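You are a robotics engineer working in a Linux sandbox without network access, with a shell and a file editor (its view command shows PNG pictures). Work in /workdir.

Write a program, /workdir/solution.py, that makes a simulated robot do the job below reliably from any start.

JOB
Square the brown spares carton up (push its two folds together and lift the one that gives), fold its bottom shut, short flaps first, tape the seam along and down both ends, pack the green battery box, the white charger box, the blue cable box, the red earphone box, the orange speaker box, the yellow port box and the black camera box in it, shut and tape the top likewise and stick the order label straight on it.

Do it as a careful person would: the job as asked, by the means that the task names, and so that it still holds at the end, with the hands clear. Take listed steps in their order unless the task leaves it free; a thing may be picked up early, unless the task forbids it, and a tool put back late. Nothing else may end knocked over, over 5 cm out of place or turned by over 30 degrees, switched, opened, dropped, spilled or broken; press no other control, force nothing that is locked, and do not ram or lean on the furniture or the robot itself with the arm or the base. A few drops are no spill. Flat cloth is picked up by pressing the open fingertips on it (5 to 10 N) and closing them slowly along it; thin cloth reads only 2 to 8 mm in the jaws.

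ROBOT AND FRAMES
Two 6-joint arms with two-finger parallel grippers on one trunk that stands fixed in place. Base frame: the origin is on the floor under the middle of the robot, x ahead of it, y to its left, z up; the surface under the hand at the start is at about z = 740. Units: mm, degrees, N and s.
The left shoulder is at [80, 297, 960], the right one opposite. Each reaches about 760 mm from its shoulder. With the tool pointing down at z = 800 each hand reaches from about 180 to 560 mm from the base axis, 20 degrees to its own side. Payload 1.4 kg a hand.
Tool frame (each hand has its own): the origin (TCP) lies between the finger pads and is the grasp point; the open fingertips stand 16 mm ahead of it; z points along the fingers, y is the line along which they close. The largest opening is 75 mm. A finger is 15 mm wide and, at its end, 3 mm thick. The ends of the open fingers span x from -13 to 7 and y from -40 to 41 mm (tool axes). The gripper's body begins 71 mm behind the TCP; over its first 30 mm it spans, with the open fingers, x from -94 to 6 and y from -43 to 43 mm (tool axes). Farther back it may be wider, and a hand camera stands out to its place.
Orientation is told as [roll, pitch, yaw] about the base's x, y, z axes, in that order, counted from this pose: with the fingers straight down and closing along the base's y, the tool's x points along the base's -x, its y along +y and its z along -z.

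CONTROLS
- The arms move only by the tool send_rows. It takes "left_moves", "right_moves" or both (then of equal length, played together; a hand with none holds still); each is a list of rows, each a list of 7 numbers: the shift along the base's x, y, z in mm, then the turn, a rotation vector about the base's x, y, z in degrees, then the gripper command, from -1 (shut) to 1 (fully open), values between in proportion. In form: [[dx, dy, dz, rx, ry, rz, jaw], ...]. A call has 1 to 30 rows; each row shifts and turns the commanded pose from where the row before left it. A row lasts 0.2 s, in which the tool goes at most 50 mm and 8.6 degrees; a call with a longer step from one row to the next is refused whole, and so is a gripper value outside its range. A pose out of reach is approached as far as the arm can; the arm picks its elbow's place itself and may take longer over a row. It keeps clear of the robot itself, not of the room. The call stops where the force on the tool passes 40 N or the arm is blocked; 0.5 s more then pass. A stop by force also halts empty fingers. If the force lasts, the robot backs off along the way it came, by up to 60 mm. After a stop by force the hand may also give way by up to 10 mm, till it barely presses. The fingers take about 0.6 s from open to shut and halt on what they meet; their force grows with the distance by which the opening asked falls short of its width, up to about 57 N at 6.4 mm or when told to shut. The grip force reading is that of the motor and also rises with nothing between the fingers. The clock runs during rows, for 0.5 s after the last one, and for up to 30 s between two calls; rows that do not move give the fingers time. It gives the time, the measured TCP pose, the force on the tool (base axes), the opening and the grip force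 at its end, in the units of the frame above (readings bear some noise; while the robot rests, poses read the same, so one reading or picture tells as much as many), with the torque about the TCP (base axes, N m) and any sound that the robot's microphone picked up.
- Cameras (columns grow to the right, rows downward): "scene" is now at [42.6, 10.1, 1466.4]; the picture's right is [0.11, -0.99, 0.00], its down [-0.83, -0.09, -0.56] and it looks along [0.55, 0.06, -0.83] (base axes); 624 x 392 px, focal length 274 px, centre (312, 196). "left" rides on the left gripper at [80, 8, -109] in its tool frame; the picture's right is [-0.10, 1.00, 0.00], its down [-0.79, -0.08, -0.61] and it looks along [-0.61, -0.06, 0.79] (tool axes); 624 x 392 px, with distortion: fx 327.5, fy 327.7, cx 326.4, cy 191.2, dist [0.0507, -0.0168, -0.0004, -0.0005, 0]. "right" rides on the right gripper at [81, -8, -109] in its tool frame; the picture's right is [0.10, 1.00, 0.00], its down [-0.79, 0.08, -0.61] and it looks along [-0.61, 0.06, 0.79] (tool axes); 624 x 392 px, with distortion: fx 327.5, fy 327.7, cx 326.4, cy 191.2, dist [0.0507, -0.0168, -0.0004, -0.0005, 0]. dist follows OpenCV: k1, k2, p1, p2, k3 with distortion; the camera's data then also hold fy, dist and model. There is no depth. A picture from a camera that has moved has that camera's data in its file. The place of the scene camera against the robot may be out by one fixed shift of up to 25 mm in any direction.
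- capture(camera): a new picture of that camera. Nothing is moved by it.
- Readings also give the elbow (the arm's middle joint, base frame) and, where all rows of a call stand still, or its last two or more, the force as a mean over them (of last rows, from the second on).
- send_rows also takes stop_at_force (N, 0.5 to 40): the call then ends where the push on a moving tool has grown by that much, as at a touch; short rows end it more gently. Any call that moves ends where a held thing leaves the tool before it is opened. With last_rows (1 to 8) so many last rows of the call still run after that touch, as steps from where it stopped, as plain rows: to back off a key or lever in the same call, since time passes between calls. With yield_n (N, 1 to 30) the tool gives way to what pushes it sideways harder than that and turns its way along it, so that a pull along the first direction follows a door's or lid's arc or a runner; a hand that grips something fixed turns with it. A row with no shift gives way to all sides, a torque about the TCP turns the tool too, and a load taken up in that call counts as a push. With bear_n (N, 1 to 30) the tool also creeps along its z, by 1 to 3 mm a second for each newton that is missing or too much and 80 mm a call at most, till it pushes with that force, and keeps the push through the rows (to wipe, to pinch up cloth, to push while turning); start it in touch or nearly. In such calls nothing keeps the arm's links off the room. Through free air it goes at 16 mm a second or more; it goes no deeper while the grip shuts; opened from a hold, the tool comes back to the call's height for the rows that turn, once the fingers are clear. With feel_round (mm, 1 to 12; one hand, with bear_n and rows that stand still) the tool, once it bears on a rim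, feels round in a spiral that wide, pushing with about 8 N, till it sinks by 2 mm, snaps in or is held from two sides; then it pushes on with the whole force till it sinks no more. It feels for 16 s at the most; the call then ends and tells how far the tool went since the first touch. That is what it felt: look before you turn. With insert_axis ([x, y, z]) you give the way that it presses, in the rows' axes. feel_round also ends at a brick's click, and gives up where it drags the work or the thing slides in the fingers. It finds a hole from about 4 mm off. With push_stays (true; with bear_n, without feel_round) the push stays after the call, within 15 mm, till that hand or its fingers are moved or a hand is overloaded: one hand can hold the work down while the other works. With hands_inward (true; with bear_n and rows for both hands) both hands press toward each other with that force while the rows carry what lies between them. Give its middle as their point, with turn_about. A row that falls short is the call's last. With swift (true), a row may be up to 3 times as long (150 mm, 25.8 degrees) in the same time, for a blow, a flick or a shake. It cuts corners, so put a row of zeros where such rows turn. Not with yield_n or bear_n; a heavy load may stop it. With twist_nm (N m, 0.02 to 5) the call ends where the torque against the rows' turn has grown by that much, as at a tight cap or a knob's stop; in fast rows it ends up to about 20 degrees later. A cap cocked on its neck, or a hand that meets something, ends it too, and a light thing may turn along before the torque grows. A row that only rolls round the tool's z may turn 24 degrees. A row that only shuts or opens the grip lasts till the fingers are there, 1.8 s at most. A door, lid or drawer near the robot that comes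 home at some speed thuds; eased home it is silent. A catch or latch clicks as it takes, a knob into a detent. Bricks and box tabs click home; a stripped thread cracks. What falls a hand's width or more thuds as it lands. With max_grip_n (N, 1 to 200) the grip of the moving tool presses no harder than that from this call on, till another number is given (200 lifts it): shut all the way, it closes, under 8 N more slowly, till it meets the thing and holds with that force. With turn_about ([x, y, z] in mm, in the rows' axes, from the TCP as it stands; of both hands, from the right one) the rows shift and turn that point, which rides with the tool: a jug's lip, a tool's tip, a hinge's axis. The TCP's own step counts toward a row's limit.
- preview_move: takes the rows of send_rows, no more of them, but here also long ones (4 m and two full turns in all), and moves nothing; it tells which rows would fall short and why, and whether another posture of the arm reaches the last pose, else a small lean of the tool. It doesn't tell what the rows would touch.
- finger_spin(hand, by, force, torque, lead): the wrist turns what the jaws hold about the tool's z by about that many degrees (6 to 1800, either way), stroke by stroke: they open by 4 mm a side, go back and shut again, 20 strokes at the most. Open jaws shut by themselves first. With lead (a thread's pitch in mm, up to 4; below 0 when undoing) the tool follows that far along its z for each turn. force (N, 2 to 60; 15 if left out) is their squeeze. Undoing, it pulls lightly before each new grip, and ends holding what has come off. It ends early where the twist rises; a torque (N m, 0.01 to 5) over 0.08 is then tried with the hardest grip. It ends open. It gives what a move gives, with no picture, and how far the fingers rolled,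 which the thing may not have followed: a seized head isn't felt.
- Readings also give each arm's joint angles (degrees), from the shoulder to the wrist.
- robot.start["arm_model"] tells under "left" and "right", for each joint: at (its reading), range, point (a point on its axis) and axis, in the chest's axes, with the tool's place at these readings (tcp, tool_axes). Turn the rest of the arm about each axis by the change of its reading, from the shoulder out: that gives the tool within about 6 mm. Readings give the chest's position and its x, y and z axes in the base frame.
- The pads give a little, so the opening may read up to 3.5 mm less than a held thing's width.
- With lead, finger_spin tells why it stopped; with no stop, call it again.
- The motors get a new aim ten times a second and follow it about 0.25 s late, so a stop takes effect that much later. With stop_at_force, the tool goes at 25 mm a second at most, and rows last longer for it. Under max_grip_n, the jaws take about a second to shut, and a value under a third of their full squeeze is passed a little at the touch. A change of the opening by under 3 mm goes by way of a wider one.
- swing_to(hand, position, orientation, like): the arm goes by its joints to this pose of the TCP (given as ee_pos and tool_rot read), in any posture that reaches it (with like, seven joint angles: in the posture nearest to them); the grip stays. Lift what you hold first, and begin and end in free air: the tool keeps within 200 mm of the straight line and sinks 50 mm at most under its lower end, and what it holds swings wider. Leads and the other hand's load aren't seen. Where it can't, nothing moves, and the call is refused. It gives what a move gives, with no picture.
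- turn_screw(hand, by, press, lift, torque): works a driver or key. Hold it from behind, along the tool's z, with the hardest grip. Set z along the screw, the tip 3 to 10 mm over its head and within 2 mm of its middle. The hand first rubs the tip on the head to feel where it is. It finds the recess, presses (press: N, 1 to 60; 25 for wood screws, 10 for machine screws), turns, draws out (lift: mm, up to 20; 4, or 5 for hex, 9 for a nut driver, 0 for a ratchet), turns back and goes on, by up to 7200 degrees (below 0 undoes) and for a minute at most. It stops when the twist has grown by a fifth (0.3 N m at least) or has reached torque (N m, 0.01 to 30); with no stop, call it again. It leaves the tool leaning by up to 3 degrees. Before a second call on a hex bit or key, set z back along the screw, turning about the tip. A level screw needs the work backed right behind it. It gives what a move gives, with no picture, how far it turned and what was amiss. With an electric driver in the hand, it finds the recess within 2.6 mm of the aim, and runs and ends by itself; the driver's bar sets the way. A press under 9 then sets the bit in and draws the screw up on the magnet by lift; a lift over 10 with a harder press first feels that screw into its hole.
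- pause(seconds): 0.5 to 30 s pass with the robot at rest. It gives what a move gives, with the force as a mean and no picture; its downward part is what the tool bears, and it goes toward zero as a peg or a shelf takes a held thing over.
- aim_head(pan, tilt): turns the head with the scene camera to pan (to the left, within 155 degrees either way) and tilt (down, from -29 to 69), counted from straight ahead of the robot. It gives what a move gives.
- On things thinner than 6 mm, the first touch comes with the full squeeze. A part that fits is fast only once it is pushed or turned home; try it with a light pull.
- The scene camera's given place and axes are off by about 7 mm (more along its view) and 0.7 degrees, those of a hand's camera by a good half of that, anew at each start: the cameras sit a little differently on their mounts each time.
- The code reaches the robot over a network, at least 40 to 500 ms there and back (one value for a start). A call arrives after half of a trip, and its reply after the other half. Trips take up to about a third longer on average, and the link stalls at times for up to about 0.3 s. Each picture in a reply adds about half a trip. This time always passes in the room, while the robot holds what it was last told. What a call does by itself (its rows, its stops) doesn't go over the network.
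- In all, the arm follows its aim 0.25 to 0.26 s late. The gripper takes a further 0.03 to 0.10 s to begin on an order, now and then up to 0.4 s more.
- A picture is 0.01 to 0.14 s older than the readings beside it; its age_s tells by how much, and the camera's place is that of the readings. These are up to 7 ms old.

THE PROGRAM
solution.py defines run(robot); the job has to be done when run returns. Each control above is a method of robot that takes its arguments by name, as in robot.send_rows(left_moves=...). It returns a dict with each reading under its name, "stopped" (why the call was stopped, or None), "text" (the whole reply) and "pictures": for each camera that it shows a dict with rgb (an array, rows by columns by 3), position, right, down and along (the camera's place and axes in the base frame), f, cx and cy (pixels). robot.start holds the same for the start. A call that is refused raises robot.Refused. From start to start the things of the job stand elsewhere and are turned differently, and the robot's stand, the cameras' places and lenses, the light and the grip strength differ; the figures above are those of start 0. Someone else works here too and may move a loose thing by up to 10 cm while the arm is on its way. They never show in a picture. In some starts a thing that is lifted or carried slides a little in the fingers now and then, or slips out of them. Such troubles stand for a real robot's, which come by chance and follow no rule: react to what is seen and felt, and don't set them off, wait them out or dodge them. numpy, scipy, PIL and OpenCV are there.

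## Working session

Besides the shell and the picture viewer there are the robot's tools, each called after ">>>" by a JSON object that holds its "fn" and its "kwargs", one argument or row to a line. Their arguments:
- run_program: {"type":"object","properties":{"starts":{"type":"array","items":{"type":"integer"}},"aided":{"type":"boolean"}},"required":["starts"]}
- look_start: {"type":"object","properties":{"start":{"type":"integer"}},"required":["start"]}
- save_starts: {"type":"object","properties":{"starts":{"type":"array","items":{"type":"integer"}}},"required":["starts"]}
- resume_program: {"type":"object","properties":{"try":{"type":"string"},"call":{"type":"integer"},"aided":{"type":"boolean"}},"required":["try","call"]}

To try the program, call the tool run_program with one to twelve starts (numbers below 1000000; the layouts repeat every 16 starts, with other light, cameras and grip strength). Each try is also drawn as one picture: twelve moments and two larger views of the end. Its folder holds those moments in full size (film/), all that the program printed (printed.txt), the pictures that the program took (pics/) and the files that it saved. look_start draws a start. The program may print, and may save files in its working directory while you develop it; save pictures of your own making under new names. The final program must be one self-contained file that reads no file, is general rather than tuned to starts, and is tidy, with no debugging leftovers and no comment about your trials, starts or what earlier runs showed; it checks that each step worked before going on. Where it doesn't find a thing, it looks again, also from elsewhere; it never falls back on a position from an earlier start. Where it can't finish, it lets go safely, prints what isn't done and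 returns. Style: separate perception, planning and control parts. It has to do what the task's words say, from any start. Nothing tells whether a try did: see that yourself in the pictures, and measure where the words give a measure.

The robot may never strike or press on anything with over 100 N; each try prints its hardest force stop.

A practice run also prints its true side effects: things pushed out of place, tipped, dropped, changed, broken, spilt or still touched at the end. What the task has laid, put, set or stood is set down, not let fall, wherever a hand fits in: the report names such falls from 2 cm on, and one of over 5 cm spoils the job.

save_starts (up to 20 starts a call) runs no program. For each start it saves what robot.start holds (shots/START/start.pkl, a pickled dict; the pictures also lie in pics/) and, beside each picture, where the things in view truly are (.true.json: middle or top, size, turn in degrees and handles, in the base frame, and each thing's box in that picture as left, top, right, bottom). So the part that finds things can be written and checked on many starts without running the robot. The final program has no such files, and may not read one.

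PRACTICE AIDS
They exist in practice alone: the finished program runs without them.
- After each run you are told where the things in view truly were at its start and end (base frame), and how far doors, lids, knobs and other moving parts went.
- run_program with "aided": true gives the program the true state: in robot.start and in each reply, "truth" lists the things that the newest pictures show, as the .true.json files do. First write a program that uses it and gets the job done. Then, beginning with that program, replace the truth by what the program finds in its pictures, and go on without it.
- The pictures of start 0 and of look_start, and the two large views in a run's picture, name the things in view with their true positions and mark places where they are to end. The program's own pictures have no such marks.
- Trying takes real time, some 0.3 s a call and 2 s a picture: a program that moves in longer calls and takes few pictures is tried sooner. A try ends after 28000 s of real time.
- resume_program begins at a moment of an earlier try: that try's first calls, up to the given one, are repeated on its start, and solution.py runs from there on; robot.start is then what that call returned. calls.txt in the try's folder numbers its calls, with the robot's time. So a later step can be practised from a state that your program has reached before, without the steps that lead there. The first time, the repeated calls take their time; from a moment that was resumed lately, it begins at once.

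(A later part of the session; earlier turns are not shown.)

```bash
cd /workdir && sed -n 305,365p p/i_job.py; cat p/h_control.py
```

```text
        chosen = self.take_box(box.name, lambda box: self.planner.restaging(box, zones, later))
        if chosen:
            hand, _, place, way = chosen
            self.put(hand, way)
        else:
            chosen = self.planner.slide(self.box(box.name))
            trace("slide", chosen and chosen[::2])
            if chosen is None:
                return False
            hand, on_top, place = chosen
            box = self.box(box.name)
            self.go_alone(hand, on_top(box.top, 0, 45))
            seen = self.see_box(hand, box, 30)
            if seen and np.linalg.norm(seen.top - box.top) < 15:
                self.slide(hand, on_top, seen.top, place.top)
        self.rig.pause(0.5)
        self.see_box(hand, place, 120)
        return True

    def slide(self, hand, on_top, start, end):
        """Draw a thing over the table with the fingertips."""
        self.rig.move(speed=40, **{hand: [on_top(start, 0, 10), on_top(start, 1), on_top(start, 4), on_top(start, 4)]})
        self.rig.move(speed=40, rest=1, **{hand: on_top(end, 4).pushing(2 * unit(end - start) - 4 * UP)})
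        trace("slid", hand)
        self.rig.move(speed=70, **{hand: [on_top(end), on_top(end, 0, 45)]})

    # ---- squaring and turning the carton

    def make_room(self):
        """Draw the flat carton away from the gun, if it lies too close to it."""
        for _ in range(3):
            place = self.planner.flat_place()
            if self.world.carton.corner > 12 or place.gap(self.world.carton.ground)[0] < 1:
                return
            on_top, start, end = self.planner.carton_slide(place)
            self.go_alone("left", on_top(start, 0, 45))
            self.slide("left", on_top, start, end)
            self.see_carton()

    def square(self):
        self.make_room()
        carton = self.world.carton
        (first, last, brace, cage), rating = self.planner.squaring(carton.ground)
        trace("squaring", brace.args, cage.args, carton.ground.inv()(first.p), rating)
        if rating < -3:
            raise Failed("the hands have no room at the carton's folds")
        if carton.corner < 60:
            self.push_folds(first, last, brace, cage)
            begin, top = 95, 135
        else:
            last, begin, top = first, carton.corner - 5, 142
            self.go_alone("right", cage(last, begin, 0, 0, 0, 45))
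            self.rig.move(right=cage(last, begin))
        # The card springs back, so it is bent well past square and held there.
        self.rig.move(speed=60, right=[cage(last, corner, np.interp(corner, (95, 125), (3, 0)), np.interp(corner, (100, 140), (8, 4)))
                                       for corner in np.linspace(begin, top, 5)])
        trace("overbent", "right")
        self.rig.pause(20)
        self.rig.move(speed=60, right=[cage(last, top - back, 0, max(3 - back / 12, 0)) for back in range(10, 51, 10)]
                      + [cage(last, top - 50, 0, 0, 30, 50)])
        self.world.carton = Carton.lying(last @ first.inv() @ carton.ground, 90)
# ======================================================================================================
# Control
# ======================================================================================================

class Stopped(Failed):
    """The robot has ended a move by itself."""


class Arm(ArmModel):
    """Turns aims into commands that allow for the arm's errors, its friction and its softness."""

    FRICTION = vec(0.42, 1.12, 1.0, 1.0, 1.1, 0.97)
    DROOP = vec(0, 0.18, 0.1, 0, 0, 0)

    def __init__(self, hand, start):
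        super().__init__(hand)
        self.nominal = Kinematics(hand)
        self.read(start)
        self.mount = self.read_pose.inv() @ Camera(start["pictures"][hand]).pose
        self.restart(self.width)

    def read(self, readings):
        self.joints = np.delete(np.array(readings[self.hand + "_joint angles"], float), 2)
        self.read_pose = Pose(readings[self.hand + "_ee_pos"], from_rpy(*readings[self.hand + "_tool_rot"]))
        self.width = readings[self.hand + "_gripper_width"]

    def restart(self, jaw):
        """Go on from the measured pose, as the robot does after a stop."""
        self.command, self.sent, self.wanted, self.lead = self.read_pose, self.joints, self.joints, np.zeros(6)
        self.aim = Aim(self.kin.forward(self.wanted), jaw)

    def correct(self, errors):
        self.errors, self.kin = errors, Kinematics(self.hand, errors)
        self.aim = Aim(self.kin.forward(self.wanted), self.aim.jaw)

    @property
    def torque(self):
        """What the joints exert beyond the arm's own weight and friction."""
        return np.radians(self.sent - self.joints - self.lead * self.FRICTION + self.DROOP) * self.STIFFNESS

    @property
    def angles(self):
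        return self.joints - slack(self.joints, self.lead) - self.FLEX * self.torque

    @property
    def pose(self):
        return self.kin.forward(self.angles)

    @property
    def point(self):
        """Where the working point is."""
        return self.pose(self.aim.at)

    @property
    def miss(self):
        """From where the working point should be to where it is."""
        return self.point - self.aim.pose(self.aim.at)

    def push(self):
        """The force that the hand exerts at its working point."""
        trust = 1 / (np.radians(self.FRICTION) * self.STIFFNESS)
        levers = self.levers(self.angles, self.aim.at)
        return np.linalg.lstsq(levers * trust[:, None], (self.torque - self.burden(self.angles)) * trust, rcond=None)[0]

    def lacking(self, direction):
        """The further force along a direction that would bring the working point to its aim."""
        levers = self.levers(self.angles, self.aim.at) @ direction
        return -self.miss @ direction / np.sum(1000 * levers ** 2 / self.STIFFNESS)

    def step_to(self, aim):
        """The shift and the turn of the command that lead on to an aim."""
        q = self.kin.inverse(aim.pose)
        if self.kin.margin(q) < -6:
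            raise Failed(f"the {self.hand} hand cannot reach {aim.pose.p.round()}")
        self.lead = np.clip(self.lead + (q - self.wanted) / 0.25, -1, 1)
        self.wanted, self.aim = q, aim
        q = q + slack(q, self.lead) + self.lead * self.FRICTION - self.DROOP + self.give(q, aim)
        self.sent = np.clip(q, self.kin.LOW + vec(1, 1, 17, 0.5, 1, 1), self.kin.HIGH - 0.5)
        before, self.command = self.command, self.nominal.forward(self.sent)
        return np.r_[self.command.p - before.p, to_rotvec(self.command.R @ before.R.T)]


class Rig:
    """Both arms."""

    ROW_TIME, ROWS, ROW_SHIFT, ROW_TURN = 0.2, 30, 49.0, 8.4

    def __init__(self, robot):
        self.robot, self.heard = robot, ""
        self.arms = {hand: Arm(hand, robot.start) for hand in HANDS}
        self.adrift = set()

    def take(self, reply):
        self.heard += str(reply.get("heard", ""))
        for arm in self.arms.values():
            arm.read(reply)
        return reply

    def play(self, tracks, **options):
        """Play one aim a row for each hand in tracks."""
        for hand, track in tracks.items():
            kin = self.arms[hand].kin
            if min(kin.margin(kin.inverse(aim.pose)) for aim in track) < -6:
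                raise Failed(f"a move of the {hand} hand leads out of its reach")
        rows = {hand: [] for hand in tracks}
        for aims in zip(*tracks.values()):
            steps = [self.arms[hand].step_to(aim) for hand, aim in zip(tracks, aims)]
            parts = 1 + int(max(max(np.linalg.norm(s[:3]) / self.ROW_SHIFT, np.linalg.norm(s[3:]) / self.ROW_TURN) for s in steps))
            for hand, aim, step in zip(tracks, aims, steps):
                rows[hand] += [[*map(float, step / parts), float(np.clip(2 * aim.jaw / OPEN - 1, -1, 1))]] * parts
        for first in range(0, max(map(len, rows.values())), self.ROWS):
            reply = self.take(self.robot.send_rows(**{hand + "_moves": rows[hand][first:first + self.ROWS] for hand in rows}, **options))
            short = [hand for hand in tracks if f"{hand} hand out of reach" in reply["text"]]
            if reply["stopped"] or short:
                for hand in tracks:
                    self.arms[hand].restart((rows[hand][first:first + self.ROWS][-1][6] + 1) * OPEN / 2)
                    self.adrift.add(hand)
                raise Stopped(reply["stopped"] or f"the {short[0]} hand fell short of its way")

    def move(self, speed=120.0, turn=36.0, rest=0, grip=None, **ways):
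        """Lead hands through their aims on straight lines, in step with each other, and rest for some rows."""
        ways = {hand: [way] if isinstance(way, Aim) else list(way) for hand, way in ways.items()}
        tracks = {hand: [self.arms[hand].aim] for hand in ways}
        for index in range(max(map(len, ways.values()))):
            legs = {hand: (tracks[hand][-1], way[min(index, len(way) - 1)]) for hand, way in ways.items()}
            gaps = [a.pose.gap(b.pose) for a, b in legs.values()]
            count = 1 + int(max(max(far / speed, angle / turn) for far, angle in gaps) / self.ROW_TIME)
            for hand, (a, b) in legs.items():
                tracks[hand] += [a.toward(b, (k + 1) / count) for k in range(count)]
        self.play({hand: track[1:] + track[-1:] * rest for hand, track in tracks.items()}, **({"max_grip_n": grip} if grip else {}))

    def follow(self, paths, jaws, rest=1):
        """Lead hands along paths of postures, easing in and out."""
        length = max(len(path) for path in paths.values()) - 1
        count = math.ceil(length / 2) + 2
        pace = np.minimum(np.minimum(np.arange(count) + 1.5, np.arange(count)[::-1] + 0.8), 3)
        tracks = {}
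        for hand, path in paths.items():
            places = np.cumsum(pace) / pace.sum() * (len(path) - 1)
            postures = np.column_stack([np.interp(places, np.arange(len(path)), joint) for joint in path.T])
            tracks[hand] = [Aim(self.arms[hand].kin.forward(q), jaws[hand]) for q in postures]
        self.play({hand: track + track[-1:] * rest for hand, track in tracks.items()})

    def jaws(self, hand, opening, grip=None):
        """Open or shut a hand where it is.  Returns the opening that it comes to."""
        self.move(rest=3, grip=grip, **{hand: self.arms[hand].aim.opened(opening)})
        return self.arms[hand].width

    def listen(self):
        """What has been heard since the last time."""
        heard, self.heard = self.heard, ""
        return heard

    def pause(self, seconds):
        self.take(self.robot.pause(seconds=seconds))

    def anchor(self, hand):
        """After a stop, make the robot's commanded pose the same as the one reckoned here.  The hand must be in free air."""
        if hand in self.adrift:
            arm = self.arms[hand]
            orientation = Rotation.from_matrix(arm.command.R @ TOOL_DOWN).as_euler("xyz", degrees=True)
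            self.take(self.robot.swing_to(hand=hand, position=arm.command.p.tolist(), orientation=orientation.tolist(),
                                          like=np.insert(arm.sent, 2, 0).tolist()))
            self.adrift.remove(hand)

    def aim_head(self, pan, tilt):
        self.take(self.robot.aim_head(pan=pan, tilt=tilt))

    def picture(self, camera):
        return self.robot.capture(camera=camera)["pictures"][camera]
```

```bash
cd /workdir && cat p/f_moves.py; cat p/c_things.py
```

```text
# ======================================================================================================
# Planning: the shapes of the hands' moves
#
# Each function gives one aim.  Its first arguments are the planner's to choose, and the last ones tell
# how far the move has got.
# ======================================================================================================

def viewing(roll, pitch, yaw, distance, target):
    """With a target in the part of the hand's picture that the fingers leave free."""
    R = from_rpy(roll, pitch, yaw)
    return Aim(Pose(target - R @ (EYE + unit((-0.42, 0, 0.9)) * distance), R), OPEN)


def resting(hand):
    """Out of the way, and watching the place of work."""
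    return viewing(38 * SIDE[hand], -16, -107 * SIDE[hand], 545, vec(440, 0, 850))


CAGE = 48.0


def rising_fold(corner):
    """Where the fold that gives is at a corner angle, and the direction from there to the other fold."""
    fold = vec(0, -Carton.LONG / 2 - Carton.WIDE * cos(corner), Carton.CARD + Carton.WIDE * sin(corner))
    return fold, unit(vec(0, Carton.LONG / 2, Carton.CARD) - fold)


def bracing(pitch, ground, corner, force=0.0, gap=0.0, high=0.0):
    """The left fingertips against the fold that stays down: on the table, or so high on the wall above it."""
    R = ground.R @ from_rpy(-np.interp(corner, (40, 60, 95), (20, 30, 38)), pitch, 0)
    inset = high * cos(corner) / sin(corner) if corner > 45 else 0.0
    push = -force * rising_fold(corner)[1] * (1, 1, 0) - UP * (0.0 if high else 1.5)
    return touch(ground((0, Carton.LONG / 2 + 5 + gap - inset, high)), R, ground.R @ push)


def caging(pitch, lean, ground, corner, force=0.0, down=0.0, gap=0.0, high=0.0):
    """The open right hand over the fold that gives, with its outer finger behind that fold."""
    fold, inward = rising_fold(corner)
    lean = np.interp(corner, (12, 30, 90, 140), (lean, 24, 24, 14))
    depth = np.interp(corner, (0, 30), (4, CAGE * sin(lean) - 4))
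    out = max((Carton.CARD - depth * cos(corner)) / sin(corner), -0.4 * depth) if corner > 30 else -2.0
    return touch(ground(fold + (0, -out - gap, high - depth)), ground.R @ from_rpy(lean, pitch, 0),
                 ground.R @ inward * force - UP * down, CAGE, -1)


# Ways to pinch the carton: the jaws' opening, the middle between the hands and the slope of the line between them.
# Held behind its middle, the carton goes over by its own weight.  Open fingertips lie side by side, and press it square.
TO_RAISE, TO_TIP = (0, (-28, 0, 0), -0.04), (0, (-40, 0, -8), 0)
TO_SWIVEL, TO_SQUARE = (0, (0, 0, 22), 0), (70, (0, 0, 25), 0)


def pinching(hand, hold, lean, first, last, frame, turned=0.0, force=0.0, gap=0.0):
    """Fingertips on a short wall.  They turn with the carton from their first pitch on, but not beyond the last."""
    side, (jaw, middle, slope) = SIDE[hand], hold
    R = frame.R @ from_rpy(-side * lean, min(first, last - turned), 0) @ rot_z(side * 90 if jaw else 0)
    outward = side * vec(0, 1, slope)
    return touch(frame(middle + outward * (Carton.LONG / 2 + 6 + gap)), R, force * (0.06 * UP - frame.R @ outward), jaw)


def tumbling(carton, goal):
    """The carton's frames, each with its turn, as it goes over forward, just clear of the table, and on to a place."""
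    start = carton.across
    corners = start.inv()(np.vstack(carton.parts()))
    frames = []
    for turned in range(0, 91, 10):
        frame = start.toward(level(*goal), min(turned / 80, 1)) @ Pose(R=rot_y(turned))
        lift = np.interp(turned, (0, 10, 60, 80, 90), (0, 7, 12, 7, -1))
        frames.append((frame.shifted(UP * (TABLE + lift - frame(corners)[:, 2].min())), turned))
    return frames


def swivelling(carton, goal):
    """The carton's frames as it is lifted and turned about the vertical, till its long walls face the robot."""
    start = carton.across
    end = level(*goal[:2], start.p[2])
    return [(start.toward(end, share).shifted(UP * lift), 0)
            for share, lift in ((0, 0), (0, 6), (0.2, 6), (0.4, 6), (0.6, 6), (0.8, 6), (1, 6), (1, -1))]


def folding(hinge, R, radius, angle, force=0.0, gap=0.0):
    """Fingertips on the outside of a flap.  The hinge's frame is level, with y outward."""
    outward = hinge.R @ (0, cos(angle), sin(angle))
    return touch(hinge((0, -radius * sin(angle), radius * cos(angle))) + outward * gap, R, -force * outward)


def folding_short(hand, tilt, lid, *state):
    """On the short flap at the hand's own side.  The lid's x points to the right."""
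    side = SIDE[hand]
    hinge = lid @ level(-side * Carton.LONG / 2, 0, -1.5 * Carton.CARD, 90 * side)
    return folding(hinge, lid.R @ rot_x(tilt) @ from_rpy(0, -22, 90 - 90 * side), 63, *state)


SHORT_FOLD = ((0, 0, 50), (0, 0, 25), (20, 1, 16), (40, 2, 11), (65, 3, 8), (90, 3, 6), (110, 3, 8), (130, 3, 10), (147, 3, 11))
SHORT_RELEASE = ((120, 1, 9), (90, 0, 8), (60, 0, 30), (35, 0, 50))


def folding_long(hand, lean, pitch, lid, angle, *state):
    """On the long flap at the hand's own side.  The lid's x points away from the robot."""
    side = SIDE[hand]
    hinge = lid @ level(HOLD_AT, side * Carton.WIDE / 2, -0.5 * Carton.CARD, 90 - 90 * side)
    radius = 66 if hand == "left" else np.interp(angle, (40, 90), (62, 50))
    return folding(hinge, lid.R @ from_rpy(-side * lean, pitch, 0), radius, angle, *state)


HOLD_AT = -50.0


def straddling(pitch, lid, jaw, lean, force):
    """The left hand with one fingertip on its own long flap, and the other one opening out over the seam."""
    return touch(lid((HOLD_AT, 21, 0.5)), lid.R @ from_rpy(-lean, pitch, 0), -UP * force, jaw, 1)


STRADDLE = ((19, 25, 6), (38, 25, 6), (38, 25, 6), (38, 0, 6), (38, 0, 9), (38, 0, 12))


def steadying(lean, pitch, lid, down=0.0, along=0.0):
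    """The left fingertips on the lid, beside the way of the tape."""
    return touch(lid((10, 60, 3)), lid.R @ from_rpy(-lean, pitch, 0), lid.R @ (along, 0, -down))


def gripping_flap(side, pitch, lid, high=0.0, jaw=0.0):
    """The jaws over the edge of a long flap that stands up."""
    return Aim(lid @ Pose((0, side * (Carton.WIDE + Carton.CARD) / 2, Carton.FLAP - 15 + high), from_rpy(0, pitch, 0)), jaw)


def gun_grasp(pitch, turn):
    """The tool's pose in the gun's frame.  Taping needs the turn of 180, which has the camera over the roll."""
    return Pose((-50, -18, -3), from_rpy(0, -pitch, 0) @ rot_z(turn))


def reaching_gun(gun, grasp):
    """The aims over the gun's handle and round it."""
    return [Aim((gun @ grasp).shifted(UP * high), 48) for high in (90, 0)]


def taping(grasp, lid, along, high, lean, push_along=0.0, push_up=0.0):
    """The gun upright over the seam, leaning toward the robot, with its roller's axle at a place in the lid's frame.

    On the upright carton it goes no lower than to where the bottom's tape ends.
    """
    R = lid.R @ axes_along((0, -1, 0), (sin(lean), 0, -cos(lean)))
    gun = Pose(lid((along, 0, max(high, TABLE + 60 - lid.p[2]))) - R @ Gun.ROLLER, R)
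    return Aim(gun @ grasp, 0.0, lid.R @ (push_along, 0, push_up), grasp.inv()(Gun.ROLLER))


TAPE_APPROACH = ((168, 54, 22), (163, -51, 15), (149, -51, 15))
TAPE_STICK = ((136, -51, 15), (136, -51, 15, -2), (136, -51, 15, -4), (136, -51, 15, -5))
TAPE_UP = ((136, -28, 16, -5), (136, -8, 18, -5), (136, 2, 20, -3), (136, 8, 21, -1), (132, 14, 22))
TAPE_OVER = tuple((124 - 5 * step, 14 + 1.2 * step, 22) for step in range(9))
TAPE_ON = ((80, 12, 22, 0, -6),)
TAPE_ALONG = ((60, 12, 26, -1, -6), (-100, 12, 38, -1, -6))
TAPE_ROUND = ((-116, 12, 41, -1, -3), (-127, 12, 43, -1, -1), (-140, 8, 45, -1, 0), (-144, -10, 47, 0, -0.5),
              (-136, -13, 47, 2), (-136, -13, 47, 4), (-136, -26, 47, 5))
TAPE_DOWN = ((-136, -54, 47, 5, -1),)
TAPE_CUT = tuple((-136, -54, lean, 5) for lean in (41, 36, 31, 26))
TAPE_LEAVE = ((-138, -54, 30), (-160, -54, 25), (-165, 50, 25))


def box_grasp(box, turn, pitch):
    """The tool's pose in a box's frame."""
    half = box.size[2] / 2
    high = max(half - 17, 3 + 8 * sin(abs(pitch)) - half)
    return touch(rot_z(turn) @ (7 * sin(pitch), 0, high), from_rpy(0, -pitch, turn)).pose


def box_width(box, grasp):
    """How wide a box is for the fingers."""
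    along, across = np.abs(grasp.R[:2, 1])
    return min((box.size[0] + 16 * across) / max(along, 1e-6), (box.size[1] + 16 * along) / max(across, 1e-6))


def reaching(box, grasp, room=22.0):
    """The aims over a box and round it."""
    aim = Aim(box.pose @ grasp, min(box_width(box, grasp) + room, OPEN))
    return [aim.shifted(UP * 40 - aim.pose.R[:, 2] * 30), aim]


def lowering(first, last, box, grasp, lid):
    """The way of a held box into the open carton: down the middle, and then over to its place.

    The hand leans toward the robot, by the first angle over the flaps and by the last one at the place.
    """
    along, across, high = lid.inv()(box.pose.p)
    over = Carton.FLAP + 20 + box.size[2] / 2 - high
    way = []
    for inward, up, lean in ((1, over, first), (1, 0.6 * over, 0.65 * first), (0.7, 50, max(last, 0.3 * first)), (0, 36, last), (0, 0, last)):
        shift = lid.R @ (-0.14 * along * inward, (0.5 * lean - 0.8 * across) * inward, up + box.size[1] / 2 * sin(lean))
        way.append(Aim(Pose(box.pose.p + shift, from_rotvec(lid.R[:, 0] * lean) @ box.pose.R) @ grasp, box_width(box, grasp) + 8))
    return way


def sliding(R, point, force=0.0, high=0.0):
    """Fingertips on top of a thing, to draw it over the table."""
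    return touch(point + UP * (3 + high), R, -UP * force)


def holding_label(skew, label, dip, high=0.0, along=0.0, back=0.0, jaw=0.0):
    """The jaws, nearly level, round the near end of the label."""
    R = label.R @ rot_y(dip) @ rot_z(skew) @ from_rpy(0, -90, 0) @ rot_z(-90)
    return touch(label((along - 41, -14, high)) - R[:, 2] * back, R, jaw=jaw)


LABEL_APPROACH = ((15, 70, 0, 50, 26), (15, -5, 0, 50, 26), (15, -2, 0, 0, 26))
LABEL_LIFT = ((15, 6), (15, 30), (8, 110, -30))
LABEL_LAY = ((5, 90), (10, 55, 12), (15, 40, 9), (22, 25, 4))
LABEL_DABS = ((20, 0), (-2, 0), (-24, 0), (-46, 0), (-46, -25), (-46, 25), (46, 25), (46, -25))
LABEL_LEAVE = ((30, 18, 3, 0, 14), (30, 18, 3, 25, 14), (30, 30, 3, 45, 14))


def dabbing(lean, pitch, label, along, across, high=0.0, force=0.0):
    """The left fingertips on the label."""
    return touch(label((along, across, 3 + high)), label.R @ from_rpy(-lean, pitch, 0), -UP * force)


# ======================================================================================================
# Models of the things
# ======================================================================================================

class Carton:
    """A tube of four walls with four flaps at either end.

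    Its frame sits in the middle of the tube, with x along the long walls and z along the tube.  The flap
    angles (0 straight on, 90 shut) are those of the +z end and then of the -z end, each in the order
    +x, -x (short flaps), +y, -y (long flaps).  The corner angle is 90 once the tube is square.
    """

    LONG, WIDE, HIGH, CARD, FLAP, SLOT = 240.0, 170.0, 101.0, 3.5, 85.0, 7.0
    LID, FLAT = (HIGH + CARD) / 2, 2.2

    def __init__(self, pose, corner=90.0, flaps=np.zeros(8)):
        self.pose, self.corner, self.flaps = pose, corner, np.array(flaps, float)

    @classmethod
    def lying(cls, ground, corner, flaps=np.zeros(8)):
        """On one long wall, whose middle is at the frame ground, with the tube along that frame's x."""
        middle = (0, -cls.WIDE / 2 * cos(corner), cls.CARD + cls.WIDE / 2 * sin(corner))
        return cls(ground @ Pose(middle, axes_along((1, 0, 0), (0, 1, 0))), corner, flaps)

    @property
    def ground(self):
        """The frame under the long wall on which it lies."""
        middle = self.across((0, self.WIDE / 2 * cos(self.corner), 0))
        return level(*middle[:2], TABLE, self.across.yaw)

    @property
    def across(self):
        """The level frame in its middle, with y along the long walls and to the left."""
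        return level(*self.pose.p, 20 + wrap(self.pose.yaw + 70, 180))

    @property
    def lid(self):
        """The level frame on its upper end as that would be when shut, with x along the seam and to the right."""
        return self.across.moved(0, 0, -90).shifted(UP * self.LID)

    @property
    def stands(self):
        """Whether it is on one of its ends."""
        return abs(self.pose.R[2, 2]) > 0.5

    @property
    def upper(self):
        """Which of the flaps are those of its upper end."""
        return slice(0, 4) if self.pose.R[2, 2] > 0 else slice(4, 8)

    def at(self, pose):
        return Carton(pose, self.corner, self.flaps)

    def folded(self, *upper):
        carton = self.at(self.pose)
        carton.flaps[self.upper] = upper
        return carton

    def on_table(self):
        return self.at(self.pose.shifted(UP * (TABLE - np.vstack(self.parts())[:, 2].min())))

    def panels(self):
        """The four walls and then the eight flaps."""
        across = vec(-cos(self.corner), sin(self.corner), 0) * self.WIDE / 2
        along = vec(self.LONG / 2, 0, 0)
        short, long = (self.WIDE, self.HIGH / 2 - self.CARD), (self.LONG, self.HIGH / 2)
        sides = [(along, 90 - self.corner, *short), (-along, 270 - self.corner, *short), (across, 90, *long), (-across, -90, *long)]
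        walls, flaps = [], [None] * 8
        for k, (middle, outward, width, hinge) in enumerate(sides):
            wall = self.pose @ Pose(middle, rot_z(outward))
            walls.append(Block(wall @ Pose((self.CARD / 2, 0, 0)), (self.CARD, width, 2 * hinge)))
            for index, end in ((k, 1), (k + 4, -1)):
                bend = rot_y(-end * self.flaps[index])
                centre = (self.CARD / 2, 0, end * hinge) + bend[:, 2] * end * self.FLAP / 2
                flaps[index] = Block(wall @ Pose(centre, bend), (self.CARD, width - self.SLOT, self.FLAP))
        return walls + flaps

    def parts(self):
        return [panel.corners for panel in self.panels()]

    def creases(self):
        """The ends of the creases and slots that show on the upper side of the flat carton."""
        panels = self.panels()
        short, long = panels[0], panels[2]
        lines = [wall.pose(wall.size / 2 * [(1, -0.95, end), (1, 0.95, end)]) for wall in (short, long) for end in (-1, 1)]
        return lines + [short.pose(short.size / 2 * [(1, 1, 0.1 * end), (1, 1, 2.7 * end)]) for end in (-1, 1)]


class Box(Block):
    """One of the boxes to be packed, with x along its long side."""

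    SIZES = {"green": (72, 54, 18), "white": (62, 46, 34), "blue": (76, 40, 24), "red": (58, 52, 28),
             "orange": (56, 44, 26), "yellow": (52, 42, 20), "black": (48, 38, 22)}

    def __init__(self, name, pose, size=None):
        super().__init__(pose, self.SIZES[name] if size is None else size)
        self.name = name

    def at(self, pose):
        return Box(self.name, pose, self.size)

    @property
    def top(self):
        return self.pose.p + UP * self.size[2] / 2


class Gun:
    """The tape gun.  Lying on its side, its x runs from the handle to the roller and its z is up."""

    LYING, HANDLE, WEIGHT = 29.0, 24.0, 4.1
    ROLLER, MASS_CENTRE = vec(140, -57, 0), vec(15, -10, -4)

    @staticmethod
    def blocks(pose):
        """The handle, the roll and the head."""
        return [span(pose, (-155, -27), (-30, -6), (-14, 14)), span(pose, (-21, 87), (-49, 59), (-29, 27)),
                span(pose, (70, 165), (-72, -20), (-29, 29))]

    @classmethod
    def parts(cls, pose):
        """The coloured parts: the handle and the roll."""
        roll = [(33 + 54 * cos(a), 5 + 54 * sin(a), z) for a in range(0, 360, 15) for z in (-24, 24)]
        return [cls.blocks(pose)[0].corners, pose(roll)]


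class Label:
    """The order label, with x along it, from the end that stands out of its feeder."""

    SIZE, FEEDER_HIGH = vec(114, 76, 0.4), 75.0

    @classmethod
    def parts(cls, pose):
        return [Block(pose, cls.SIZE).corners]

    @classmethod
    def feeder(cls, pose):
        return span(pose, (-35, 90), (-62, 62), (-cls.FEEDER_HIGH, -1))


class World:
    """What is known of the work place.  The table's frame is on its top, the board's under the middle of its foot.

    The boxes that are packed are placed in the frame of the carton's lid.
    """

    TABLE_SIZE = vec(650, 1000, 24)

    def __init__(self):
        self.table = self.board = self.gun = self.feeder = self.carton = None
        self.boxes, self.packed = {}, {}

    @classmethod
    def top(cls, table):
        return Block(table.shifted(-UP * cls.TABLE_SIZE[2] / 2), cls.TABLE_SIZE)

    @classmethod
    def tiles(cls, table):
        """The room in which boxes may lie on the table, in small parts."""
        xs, ys = (np.linspace(-size / 2, size / 2, 7) for size in cls.TABLE_SIZE[:2])
        return [span(table, x, y, (0, 35)).corners for x in zip(xs, xs[1:]) for y in zip(ys, ys[1:])]

    def on_table(self, points):
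        """How far points keep from the table's edge."""
        return (self.TABLE_SIZE[:2] / 2 - np.abs(self.table.inv()(points)[..., :2])).min()

    @staticmethod
    def leaflet(board, high=300):
        return span(board @ Pose(R=rot_y(36)), (0, 4), (-210, 210), (0, high))

    def room(self):
        """All that stands fast, but for the table: the robot's plate and post, the walls and the cupboard."""
        blocks = [span(Pose(), (-100, 162), (-400, 400), (860, 895)), span(Pose(), (-100, -28), (-37, 37), (860, 1500))]
        if self.table is not None:
            blocks += [span(self.table, (-900, 900), (-900, -505), (-700, 1500)), span(self.table, (-150, 900), (520, 1500), (-700, 70)),
                       span(self.table, (-150, 900), (720, 1500), (0, 220)), self.leaflet(self.board)]
        return blocks

    def obstacles(self, *but):
        """Everything that a hand has to keep clear of, but for the things named."""
        groups = {name: [box] for name, box in self.boxes.items()}
        groups["table"] = [span(Pose(), (0, 1200), (-900, 900), (0, TABLE))] if self.table is None else [self.top(self.table)]
        groups["gun"] = [] if self.gun is None else Gun.blocks(self.gun)
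        groups["feeder"] = [] if self.feeder is None else [Label.feeder(self.feeder)]
        groups["carton"] = [] if self.carton is None else self.carton.panels()
        return self.room() + [block for name, blocks in groups.items() if name not in but for block in blocks]
```

```bash
cd /workdir && cat p/g_plan.py
```

```text
# ======================================================================================================
# Planning: choosing postures, places and routes
# ======================================================================================================

def gun_load(grasp):
    return Load(Gun.WEIGHT, grasp.inv()(Gun.MASS_CENTRE), Gun.blocks(grasp.inv()))


def box_load(box, grasp):
    return Load(0.6, grasp.inv().p, [box.at(grasp.inv())])


def best_of(choices, rate, enough=9.0):
    """The first choice that rates high enough, or else the best one; and its rating."""
    best = (None, -np.inf)
    for choice in choices:
        rating = rate(choice)
        if rating > best[1]:
            best = (choice, rating)
        if rating >= enough:
            break
    return best


class Planner:
    """Chooses how each move is made, so that the joints reach and nothing is hit."""

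    # For each box, in the order of packing: its possible places across the carton, and what it goes on.
    STOWAGE = {"green": ((30,), "end"), "blue": ((-31, 30), "end"), "yellow": ((-28, 28), "end"), "red": ((34,), "floor"),
               "white": ((-28,), "floor"), "black": ((34,), "red"), "orange": ((-28,), "white")}
    ROUTE_ROOM = 25.0

    def __init__(self, world, arms):
        self.world, self.arms = world, arms

    # ---- rating

    def judge(self, touched=(), ignored=(), extra=()):
        """A function that tells how much room (mm) or joint travel (degrees), whichever is less, aims leave a hand.

        The fingers may touch the table and the things named in touched.
        """
        for_fingers = Solids(self.world.obstacles("table", *touched, *ignored) + list(extra))
        for_body = Solids(self.world.obstacles(*ignored) + list(extra))

        def ease(hand, aims, load=Load()):
            kin = self.arms[hand].kin
            postures = [kin.inverse(aim.pose) for aim in aims]
            margin = min(kin.margin(q) for q in postures) - 1
            if margin < 0:
                return margin - 20
            balls = [np.vstack([kin.balls(q, aim.jaw), carried(aim.pose, load.balls)]) for q, aim in zip(postures, aims)]
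            return min(margin, for_fingers.clearance(np.vstack([b[:FINGER_BALLS] for b in balls])),
                       for_body.clearance(np.vstack([b[FINGER_BALLS:] for b in balls])))
        return ease

    def choose(self, hand, move, choices, states, ease=None):
        """A move with its first arguments bound to the choice that suits all of the states."""
        ease = ease or self.judge(ignored=["carton"])
        choice, rating = best_of(choices, lambda choice: ease(hand, [move(*choice, *state) for state in states]))
        trace("choose", hand, getattr(move, "func", move).__name__, choice, rating)
        if rating < 0:
            raise Failed(f"the {hand} hand has no room for its move")
        return partial(move, *choice)

    # ---- routes

    def route(self, hand, start, goal, jaw, other):
        """Postures that lead a hand from one posture to an aim, clear of the things and of the other arm's balls."""
        arm = self.arms[hand]
        end = arm.kin.inverse(goal.pose)
        if arm.kin.margin(end) < -2:
            raise Failed(f"the {hand} hand cannot reach {goal.pose.p.round()}")
        solids = Solids(self.world.obstacles())

        def room(q):
            balls = arm.balls(q, jaw)
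            return min(solids.clearance(balls), between(balls, other) - 10)

        first, last = room(start) - 3, room(end) - 3

        def spare(path):
            worst = 0.0
            for index in sorted(range(1, len(path) - 1), key=lambda index: index % 4):
                worst = min(worst, room(path[index]) - min(self.ROUTE_ROOM, first + 3 * index, last + 3 * (len(path) - 1 - index)))
                if worst < -20:
                    break
            return worst

        path, rating = best_of((self.spaced(arm.kin, [start, *vias, end]) for vias in self.detours(hand, start, end)), spare, -1.0)
        if rating < -1: trace("route", hand, rating)
        if rating < -15:
            raise Failed(f"the {hand} hand finds no clear way to {goal.pose.p.round()}")
        return path

    def detours(self, hand, start, end):
        """Lists of postures to go by, the plainest first."""
        kin = self.arms[hand].kin

        def raised(q, by):
            above = kin.inverse(kin.forward(q).shifted(UP * by))
            return above if kin.margin(above) > 2 else np.clip(q - vec(0, by / 12, by / 8, 0, 0, 0), kin.LOW + 25 * np.eye(6)[2], kin.HIGH)

        yield []
        for by in (60, 130, 220):
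            yield from ([raised((start + end) / 2, by)], [raised(start, by)], [raised(end, by)], [raised(start, by), raised(end, by)])
        rest = kin.inverse(resting(hand).pose)
        for by in (60, 150):
            yield [raised(start, by), rest, raised(end, by)]
        chance = np.random.default_rng(0)
        for _ in range(60):
            yield [np.clip(raised(q, 80) + chance.normal(size=6) * (20, 10, 15, 25, 25, 20), kin.LOW + 25, kin.HIGH - 5) for q in (start, end)]

    @staticmethod
    def spaced(kin, corners):
        """Postures along straight lines between the given ones, half a row apart at full speed."""
        path = [corners[0]]
        for a, b in zip(corners, corners[1:]):
            poses = [kin.forward(q) for q in np.linspace(a, b, 4)]
            far, turn = np.max([one.gap(two) for one, two in zip(poses, poses[1:])], axis=0) * 3
            path += list(np.linspace(a, b, 2 + int(max(far / 22, turn / 3.9, np.abs(b - a).max() / 4)))[1:])

    def apart(self, paths):
        """Whether both arms can go their ways at the same time."""
        return all(between(*[self.arms[hand].balls(path[round(share * (len(path) - 1))], OPEN) for hand, path in paths.items()]) > 30
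                   for share in np.linspace(0.05, 0.95, 14))

    # ---- looking

    def view(self, hand, target, distance):
        heading = self.heading(hand, target)
        choices = [(0, pitch, heading + turn, distance + farther)
                   for farther in (0, 60, 120) for pitch in (15, 5, -5, -15, -25, -35) for turn in (0, -40, 40)]
        return self.choose(hand, viewing, choices, [(target,)], lambda *way: self.judge()(*way) / 2)(target)

    def far_wall_view(self, lid):
        """The right hand's view of the carton's wall at the far end of the seam."""
        target = lid((Carton.LONG / 2, 0, -25))

        def facing(choice):
            return unit(viewing(*choice, 300, target).pose(EYE) - target) @ lid.R[:, 0]
        choices = sorted(itertools.product(range(-60, 31, 15), range(-60, 16, 15), range(60, 136, 15)), key=lambda choice: abs(facing(choice) - 0.6))
        return self.choose("right", viewing, choices, [(300, target)], lambda *way: self.judge()(*way) / 2)(300, target)

    def calibration_views(self, hand):
        """Views of the flat carton from postures that differ widely in every joint."""
        side, ease, views = SIDE[hand], self.judge(), []
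        for roll, pitch, yaw, distance, aside in ((-35, 10, 0, 340, 60), (-50, 30, 50, 360, 0), (-10, -20, 55, 300, 80),
                                                  (10, 50, 90, 300, 80), (25, 40, -110, 300, 80), (10, -20, -110, 300, 80)):
            target = self.world.carton.pose.p + (0, side * aside, 0)
            nudges = sorted(itertools.product((0, -12, 12), (0, -12, 12), (0, -15, 15)), key=np.count_nonzero)
            view, rating = best_of((viewing(side * roll + a, pitch + b, side * yaw + c, distance, target) for a, b, c in nudges),
                                   lambda aim: ease(hand, [aim, aim.shifted(-UP * 25)]), 5.0)
            if rating > 1:
                views.append(view)
        return views

    @staticmethod
    def nearer(point):
        return "left" if point[1] > 0 else "right"

    def heading(self, hand, point):
        return atan2(*(point - self.arms[hand].kin.base)[1::-1])

    # ---- the carton

    def work_place(self):
        """The level frame on the table where the carton is worked on, with x along the seam as it is taped."""
        table = self.world.table.p
        x, y = max(420, table[0] - World.TABLE_SIZE[0] / 2 + 140), np.clip(table[1] + 55, -20, 20)
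        ease = self.judge(ignored=["carton", "gun", *Box.SIZES])
        heading = np.interp(x, (420, 490), (-27, -36))
        place, rating = best_of((level(x + more, y, TABLE, heading + turn) for more in (0, 15) for turn in (0, -4, 4)),
                                lambda place: min(self.tape_grasp(lid, ease=ease)[1] for lid in self.lids(place)))
        trace("work", place.p, place.yaw, rating)
        return place

    def open_carton(self):
        """The carton as it is to stand for packing: near the table's edge, where the hands reach down into it."""
        x = max(370, self.world.table.p[0] - World.TABLE_SIZE[0] / 2 + 95)
        return Carton(level(x, -20, TABLE + Carton.LID, 90), flaps=(0, 0, 0, 0, 90, 90, 90, 90))

    @staticmethod
    def lids(work):
        """The carton's upper end at the place of work: upright, and standing on its top flaps."""
        return [work.shifted(UP * (2 * Carton.LID + flaps)) for flaps in (0, Carton.FLAP)]

    def squaring(self, ground, ignored=()):
        """The frame between the places where the folds are pushed, that frame once the walls stand and both hands' moves; and their rating."""
        ease = self.judge(ignored=["carton", *ignored])
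        shift = np.clip(ground.p[1] + 20, 0, 70)

        def rated(along):
            first = ground @ Pose((along, 0, 0))
            last = first @ Pose((0, -shift, 0))
            left = best_of((-10, -25, -35, -45), lambda pitch: ease("left", [
                bracing(pitch, first, 2, 0, 8, 50), bracing(pitch, first, 2, 0, 5), bracing(pitch, first, 2, 0, -25),
                bracing(pitch, last, 95, 0, 0, 20), bracing(pitch, last, 95, 0, 130, 150)]))
            right = best_of(itertools.product((-20, -32, -42), (24, 18)), lambda choice: ease("right", [
                caging(*choice, first, 2, 0, 0, 12, 60), caging(*choice, first, 2, 0, 0, 12), caging(*choice, first, 60),
                caging(*choice, last, 95), caging(*choice, last, 140)]))
            return (first, last, partial(bracing, left[0]), partial(caging, *right[0])), min(left[1], right[1])
        return best_of(map(rated, (0, -25, 25)), lambda plan: plan[1], 6.0)[0]

    def flat_place(self):
        """Where the flat carton has to lie to leave the right hand room beside the gun."""
        places = (self.world.carton.ground @ Pose((0, aside, 0)) for aside in (0, 20, 35, 50, 65))
        return best_of(places, lambda ground: self.squaring(ground, Box.SIZES)[1], 4.0)[0]

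    def carton_slide(self, ground):
        """The left hand's move that draws the flat carton to a place, and the points on it where that begins and ends."""
        points = [frame((0, 60, 12)) for frame in (self.world.carton.ground, ground @ Pose((0, 8, 0)))]
        postures = [(from_rpy(0, pitch, 0),) for pitch in (-10, -25, -40)]
        return self.choose("left", sliding, postures, [(point, 0, high) for point in points for high in (0, 45)]), *points

    def pinches(self, frames, hold):
        """For each hand, how it pinches the carton through its frames."""
        if frames[-1][1]:
            pitches = sorted(itertools.product(range(-80, -39, 5), range(-25, 31, 5)), key=lambda pair: abs(pair[1] - pair[0] - 80))
        else:
            pitches = [(pitch, pitch) for pitch in (-20, -35, -5, -50, 10, -65, 25, -80)]
        choices = [(hold, lean, *pair) for pair in pitches for lean in ((55, 65) if hold is TO_SQUARE else (37, 30, 24))]
        states = [(*frames[0], 0, 35), *frames[::2], frames[-1], (*frames[-1], 0, 35)]
        return {hand: self.choose(hand, partial(pinching, hand), choices, states) for hand in HANDS}

    def short_folds(self, lid):
        states = [(lid, *state) for state in SHORT_FOLD[::2] + SHORT_RELEASE[-1:]]
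        return {hand: self.choose(hand, partial(folding_short, hand), [(12,), (17,), (22,), (27,)], states) for hand in HANDS}

    def long_folds(self, lid):
        states = [(lid, 0, 0, 40), (lid, 40), (lid, 90)]
        choices = {"left": [(25, -40), (25, -48)], "right": [(45, -10), (45, -22), (45, 5), (38, -30)]}
        return {hand: self.choose(hand, partial(folding_long, hand), choices[hand], states) for hand in HANDS}

    def flap_grip(self, lids):
        states = [(lids[0], 45, 50), *[(lid,) for lid in lids], (lids[-1], 45, 50)]
        return self.choose("left", gripping_flap, [(side, pitch) for pitch in (-20, -10, -30, -40) for side in (-1, 1)], states)

    def steady(self, lid):
        return partial(self.choose("left", steadying, [(38, -20), (38, -32), (38, -44)], [(lid,)]), lid)

    # ---- the gun and the label

    def tape_grasp(self, lid, places=(), ease=None):
        """The grasp on the gun that suits a stroke over a lid and the places where it lies, and its rating."""
        ease = ease or self.judge(ignored=["carton", "gun"])
        states = TAPE_APPROACH[:2] + (TAPE_ON[-1], TAPE_ALONG[-1], TAPE_ROUND[3], TAPE_DOWN[-1]) + TAPE_LEAVE[1:]
        return best_of((gun_grasp(pitch, 180) for pitch in (20, 12, 5)), lambda grasp: min(
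            [ease("right", [taping(grasp, lid, *state) for state in states], gun_load(grasp))]
            + [ease("right", reaching_gun(place, grasp)) for place in places]), 6.0)

    def carry_grasp(self, places, ease=None):
        """The grasp that takes the gun from one lying place to another, and its rating."""
        ease = ease or self.judge(ignored=["gun"])
        return best_of((gun_grasp(pitch, 0) for pitch in (30, 20, 10, 0)),
                       lambda grasp: ease("right", [aim for place in places for aim in reaching_gun(place, grasp)]))

    def gun_parking(self, work):
        """Where the gun can lie, turned so that it can be taken for taping, and out of the way of all else."""
        home = self.world.gun
        free = self.judge(ignored=["gun", "carton", *Box.SIZES])
        ease = self.judge(ignored=["gun", "carton", *Box.SIZES], extra=[Block(work, (250, 180, 540))])
        zones = Solids(self.work_zones(work) + self.world.obstacles("table", "gun", "carton", *Box.SIZES))
        boxes = Solids(self.world.boxes.values())
        at_label = np.vstack([carried(holding_label(30, self.world.feeder, *state).pose, hand_balls(26)) for state in LABEL_APPROACH])

        def rate(place):
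            balls = np.vstack([block.balls for block in Gun.blocks(place)])
            room = min(zones.clearance(balls) - 5, Solids(Gun.blocks(place)).clearance(at_label) - 5, self.world.on_table(balls[:, :3]))
            if room < 0:
                return room - 50
            rating = min(room, self.carry_grasp([home, place], ease)[1])
            for lid in self.lids(work):
                grasp, taking = self.tape_grasp(lid, [place], free)
                rating = min(rating, taking + 3, ease("right", reaching_gun(place, grasp)) + 3)
            return rating if boxes.clearance(balls) > 20 else min(rating, 4.0)

        places = [level(x, home.p[1] + dy, home.p[2], yaw) for x in range(380, 521, 20) for dy in range(-60, 101, 15) for yaw in (80, 92, 68, 56)]
        place, rating = best_of(sorted(places, key=lambda place: abs(place.p[0] - 450) + abs(place.p[1] + 390) / 2), rate)
        trace("parking", place.p, place.yaw, rating)
        if rating < 0:
            raise Failed("there is no room to lay the gun ready")
        return place

    def label_moves(self, lid):
        """Where the label goes on the lid, how the right hand holds it and how the left presses it."""
        label, ease = self.world.feeder, self.judge(touched=["feeder", "carton"])

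        def rate(choice):
            place, skew = choice
            return ease("right", [holding_label(skew, label, *state) for state in LABEL_APPROACH + LABEL_LIFT]
                        + [holding_label(skew, place, *state) for state in LABEL_LAY + LABEL_LEAVE])
        places = [lid @ Pose((along, -42, 0)) for along in (25, 45, 0)]
        (place, skew), rating = best_of(itertools.product(places, (30, 38, 45, 22)), rate)
        trace("label", lid.inv()(place.p), skew, rating)
        if rating < 0:
            raise Failed("the label cannot be brought to the carton")
        dab = self.choose("left", dabbing, [(35, -25), (35, -40), (25, -50)], [(place, 45, 60, 60), (place, 45, -25), (place, -45, -25)])
        return place, partial(holding_label, skew), partial(dab, place)

    # ---- the boxes

    @staticmethod
    def work_zones(work):
        """The room on the table that the carton and the gun sweep at the place of work."""
        turning = [Block(level(*work.p, yaw), (265, 195, 200)) for yaw in np.linspace(-90, work.yaw, 5)]
        return turning + [Block(level(*work.p), (290, 265, 200)), Block(work, (380, 70, 200))]

    @staticmethod
    def squaring_zones(ground, work):
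        """The room that the fingers need beside the flat carton, and the carton on its way to the place of work."""
        sweep = [Block(ground.toward(level(*work.p), share), (285, 260, 200)) for share in (0.3, 0.6)]
        return sweep + [span(ground, (-45, 35), (-340, 165), (0, 100))]

    def stowing(self, name, hand):
        """The free places for a box in the upright carton.  Each hand reaches the end that is away from its own side."""
        places, under = self.STOWAGE[name]
        along, high = (73 * SIDE[hand], 2 * Carton.CARD) if under == "end" else (0, Carton.CARD + Box.SIZES.get(under, (0, 0, 0))[2])
        boxes = [Box(name, Pose((along, across, high + Box.SIZES[name][2] / 2 - 2 * Carton.LID))) for across in places]
        packed = self.world.packed.values()
        if name == "blue" and any(box.pose.p[0] < 0 for box in packed) and hand == "right":
            return []
        return [box.at(self.world.carton.lid @ box.pose) for box in boxes if Solids(packed).clearance(box.balls) > -6]

    def packing(self, box):
        """The hand, the grasp, the place in the upright carton and the way there for a box; None if it cannot be taken as it lies."""
        carton = self.world.carton
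        ease = self.judge(ignored=["carton", box.name], extra=Carton(carton.pose).panels()[:8])
        pitches = (35, 30, 40) if self.STOWAGE[box.name][1] == "end" else (0, 6, -6)
        hand = self.nearer(box.pose.p)

        def choices():
            for stowed, pitch, turn in itertools.product(self.stowing(box.name, hand), pitches, (0, 180)):
                grasp, place = box_grasp(box, turn, pitch), stowed.at(stowed.pose.moved(0, 0, turn + 90 - 90 * SIDE[hand]))
                if ease(hand, reaching(box, grasp)) > 3:
                    for last, first in itertools.product((0, 6, 12), (12, 22, 32)):
                        yield hand, grasp, place, lowering(first, last, place, grasp, carton.lid)
        plan, rating = best_of(choices(), lambda plan: ease(hand, plan[3]), 3.5)
        return plan if rating > -3 else None

    def foreseen(self, name, gun):
        """A planner for the time when the named box is to be packed."""
        world, order = copy.copy(self.world), list(self.STOWAGE)
        world.carton, world.gun = self.open_carton(), gun
        world.boxes = {other: box for other, box in world.boxes.items() if other in order[order.index(name):]}
        return Planner(world, self.arms)

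    def grasps(self, box):
        """The hands and grasps that can take a box as it lies, the surest first."""
        ease = self.judge(ignored=[box.name])
        hands = [hand for hand in HANDS if box.pose.p[1] * SIDE[hand] > -120]
        for skews, pitch in itertools.product(((0,), (-14, 14), (-27, 27), (-38, 38)), (0, 15, 28, 38, 47)):
            for skew, turn, hand in itertools.product(skews, (0, 180, 90, 270), hands):
                grasp = box_grasp(box, turn + skew, pitch)
                if box_width(box, grasp) < OPEN - 9 and ease(hand, reaching(box, grasp)) > 3:
                    yield hand, grasp

    def within_reach(self, box):
        """Whether a box can be taken, if need be after it has been drawn nearer."""
        if any(self.grasps(box)):
            return True
        slide = self.slide(box)
        return slide is not None and any(self.grasps(slide[-1]))

    def restaging(self, box, zones, later):
        """The hand, the grasp, a place outside the zones and the way there, for a box that the planner later has to pack; or None."""
        ease = self.judge(ignored=[box.name])
        grasps = list(itertools.islice(self.grasps(box), 3))
        for suits in (later.packing, lambda place: zones and any(later.grasps(place))):
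            for hand, grasp in grasps:
                for place in itertools.islice(self.free_places(box, hand, grasp, zones), 300):
                    way = reaching(place, grasp, 16)
                    if ease(hand, way) > 4 and suits(place):
                        return hand, grasp, place, way
        return None

    def free_places(self, box, hand, grasp, zones):
        """A box at places on the table that leave room round it, the handiest first."""
        x, y = World.TABLE_SIZE[:2] / 2 - 30
        spots = self.world.table(grid((-x, x), (-y, y), box.size[2] / 2, 44).reshape(-1, 3))
        away = np.linalg.norm((spots - self.arms[hand].kin.base)[:, :2], axis=1)
        things = Solids(self.world.obstacles("table", *Box.SIZES) + zones
                        + [Block(other.pose, other.size + 28) for other in self.world.boxes.values() if other.name != box.name])
        rated = []
        for spot, far in zip(spots[away < 640], away[away < 640]):
            room = things.clearance(np.array([(*spot, box.size[1] / 2)]))
            if room > 10:
                rated.append((abs(far - 400) - 4 * min(room, 50), tuple(spot)))
        for (_, spot), turn in itertools.product(sorted(rated), (0, -35, 35, -70, 70)):
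            place = box.at(level(*spot, self.heading(hand, vec(*spot)) + turn - atan2(-grasp.R[0, 1], grasp.R[1, 1])))
            if things.clearance(place.balls) > 10:
                yield place

    def slide(self, box):
        """The hand, its move and the place to which a box that is too far to be taken can be drawn; or None."""
        ease, things = self.judge(ignored=[box.name]), Solids(self.world.obstacles("table", box.name))
        hand = self.nearer(box.pose.p + (0, 50, 0))
        heading = self.heading(hand, box.pose.p)
        least = min(things.clearance(box.balls) - 1, 20)
        postures = [from_rpy(0, -pitch, heading + turn) @ rot_z(spin) for turn in (0, -25, 25) for pitch in (25, 35, 45, 52, 58) for spin in (90, -90)]
        for far, turn in sorted(itertools.product(range(30, 151, 20), range(-60, 61, 15)), key=lambda pull: -pull[0] * cos(pull[1])):
            way = [box.at(box.pose.shifted(rot_z(heading + turn) @ (-far * share, 0, 0))) for share in np.linspace(0, 1, 6)]
            if min(things.clearance(stage.balls) for stage in way) > least and self.world.on_table(way[-1].corners) > 10:
                R, rating = best_of(postures, lambda R: ease(hand, [sliding(R, box.top, 0, 45), sliding(R, box.top), sliding(R, way[-1].top)]))
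                if rating > 0:
                    return hand, partial(sliding, R), way[-1]
        return None

    def retreat(self, hand, aim):
        """The short straight move that frees a hand best."""
        back, outward, ease = -aim.pose.R[:, 2], vec(0, SIDE[hand], 0), self.judge()
        ways = [aim.shifted(unit(way) * far) for far in (60, 130, 210) for way in (back + UP * 0.5, UP, UP + outward)]
        return best_of(ways, lambda way: ease(hand, [way], self.arms[hand].load), 15.0)[0]
```

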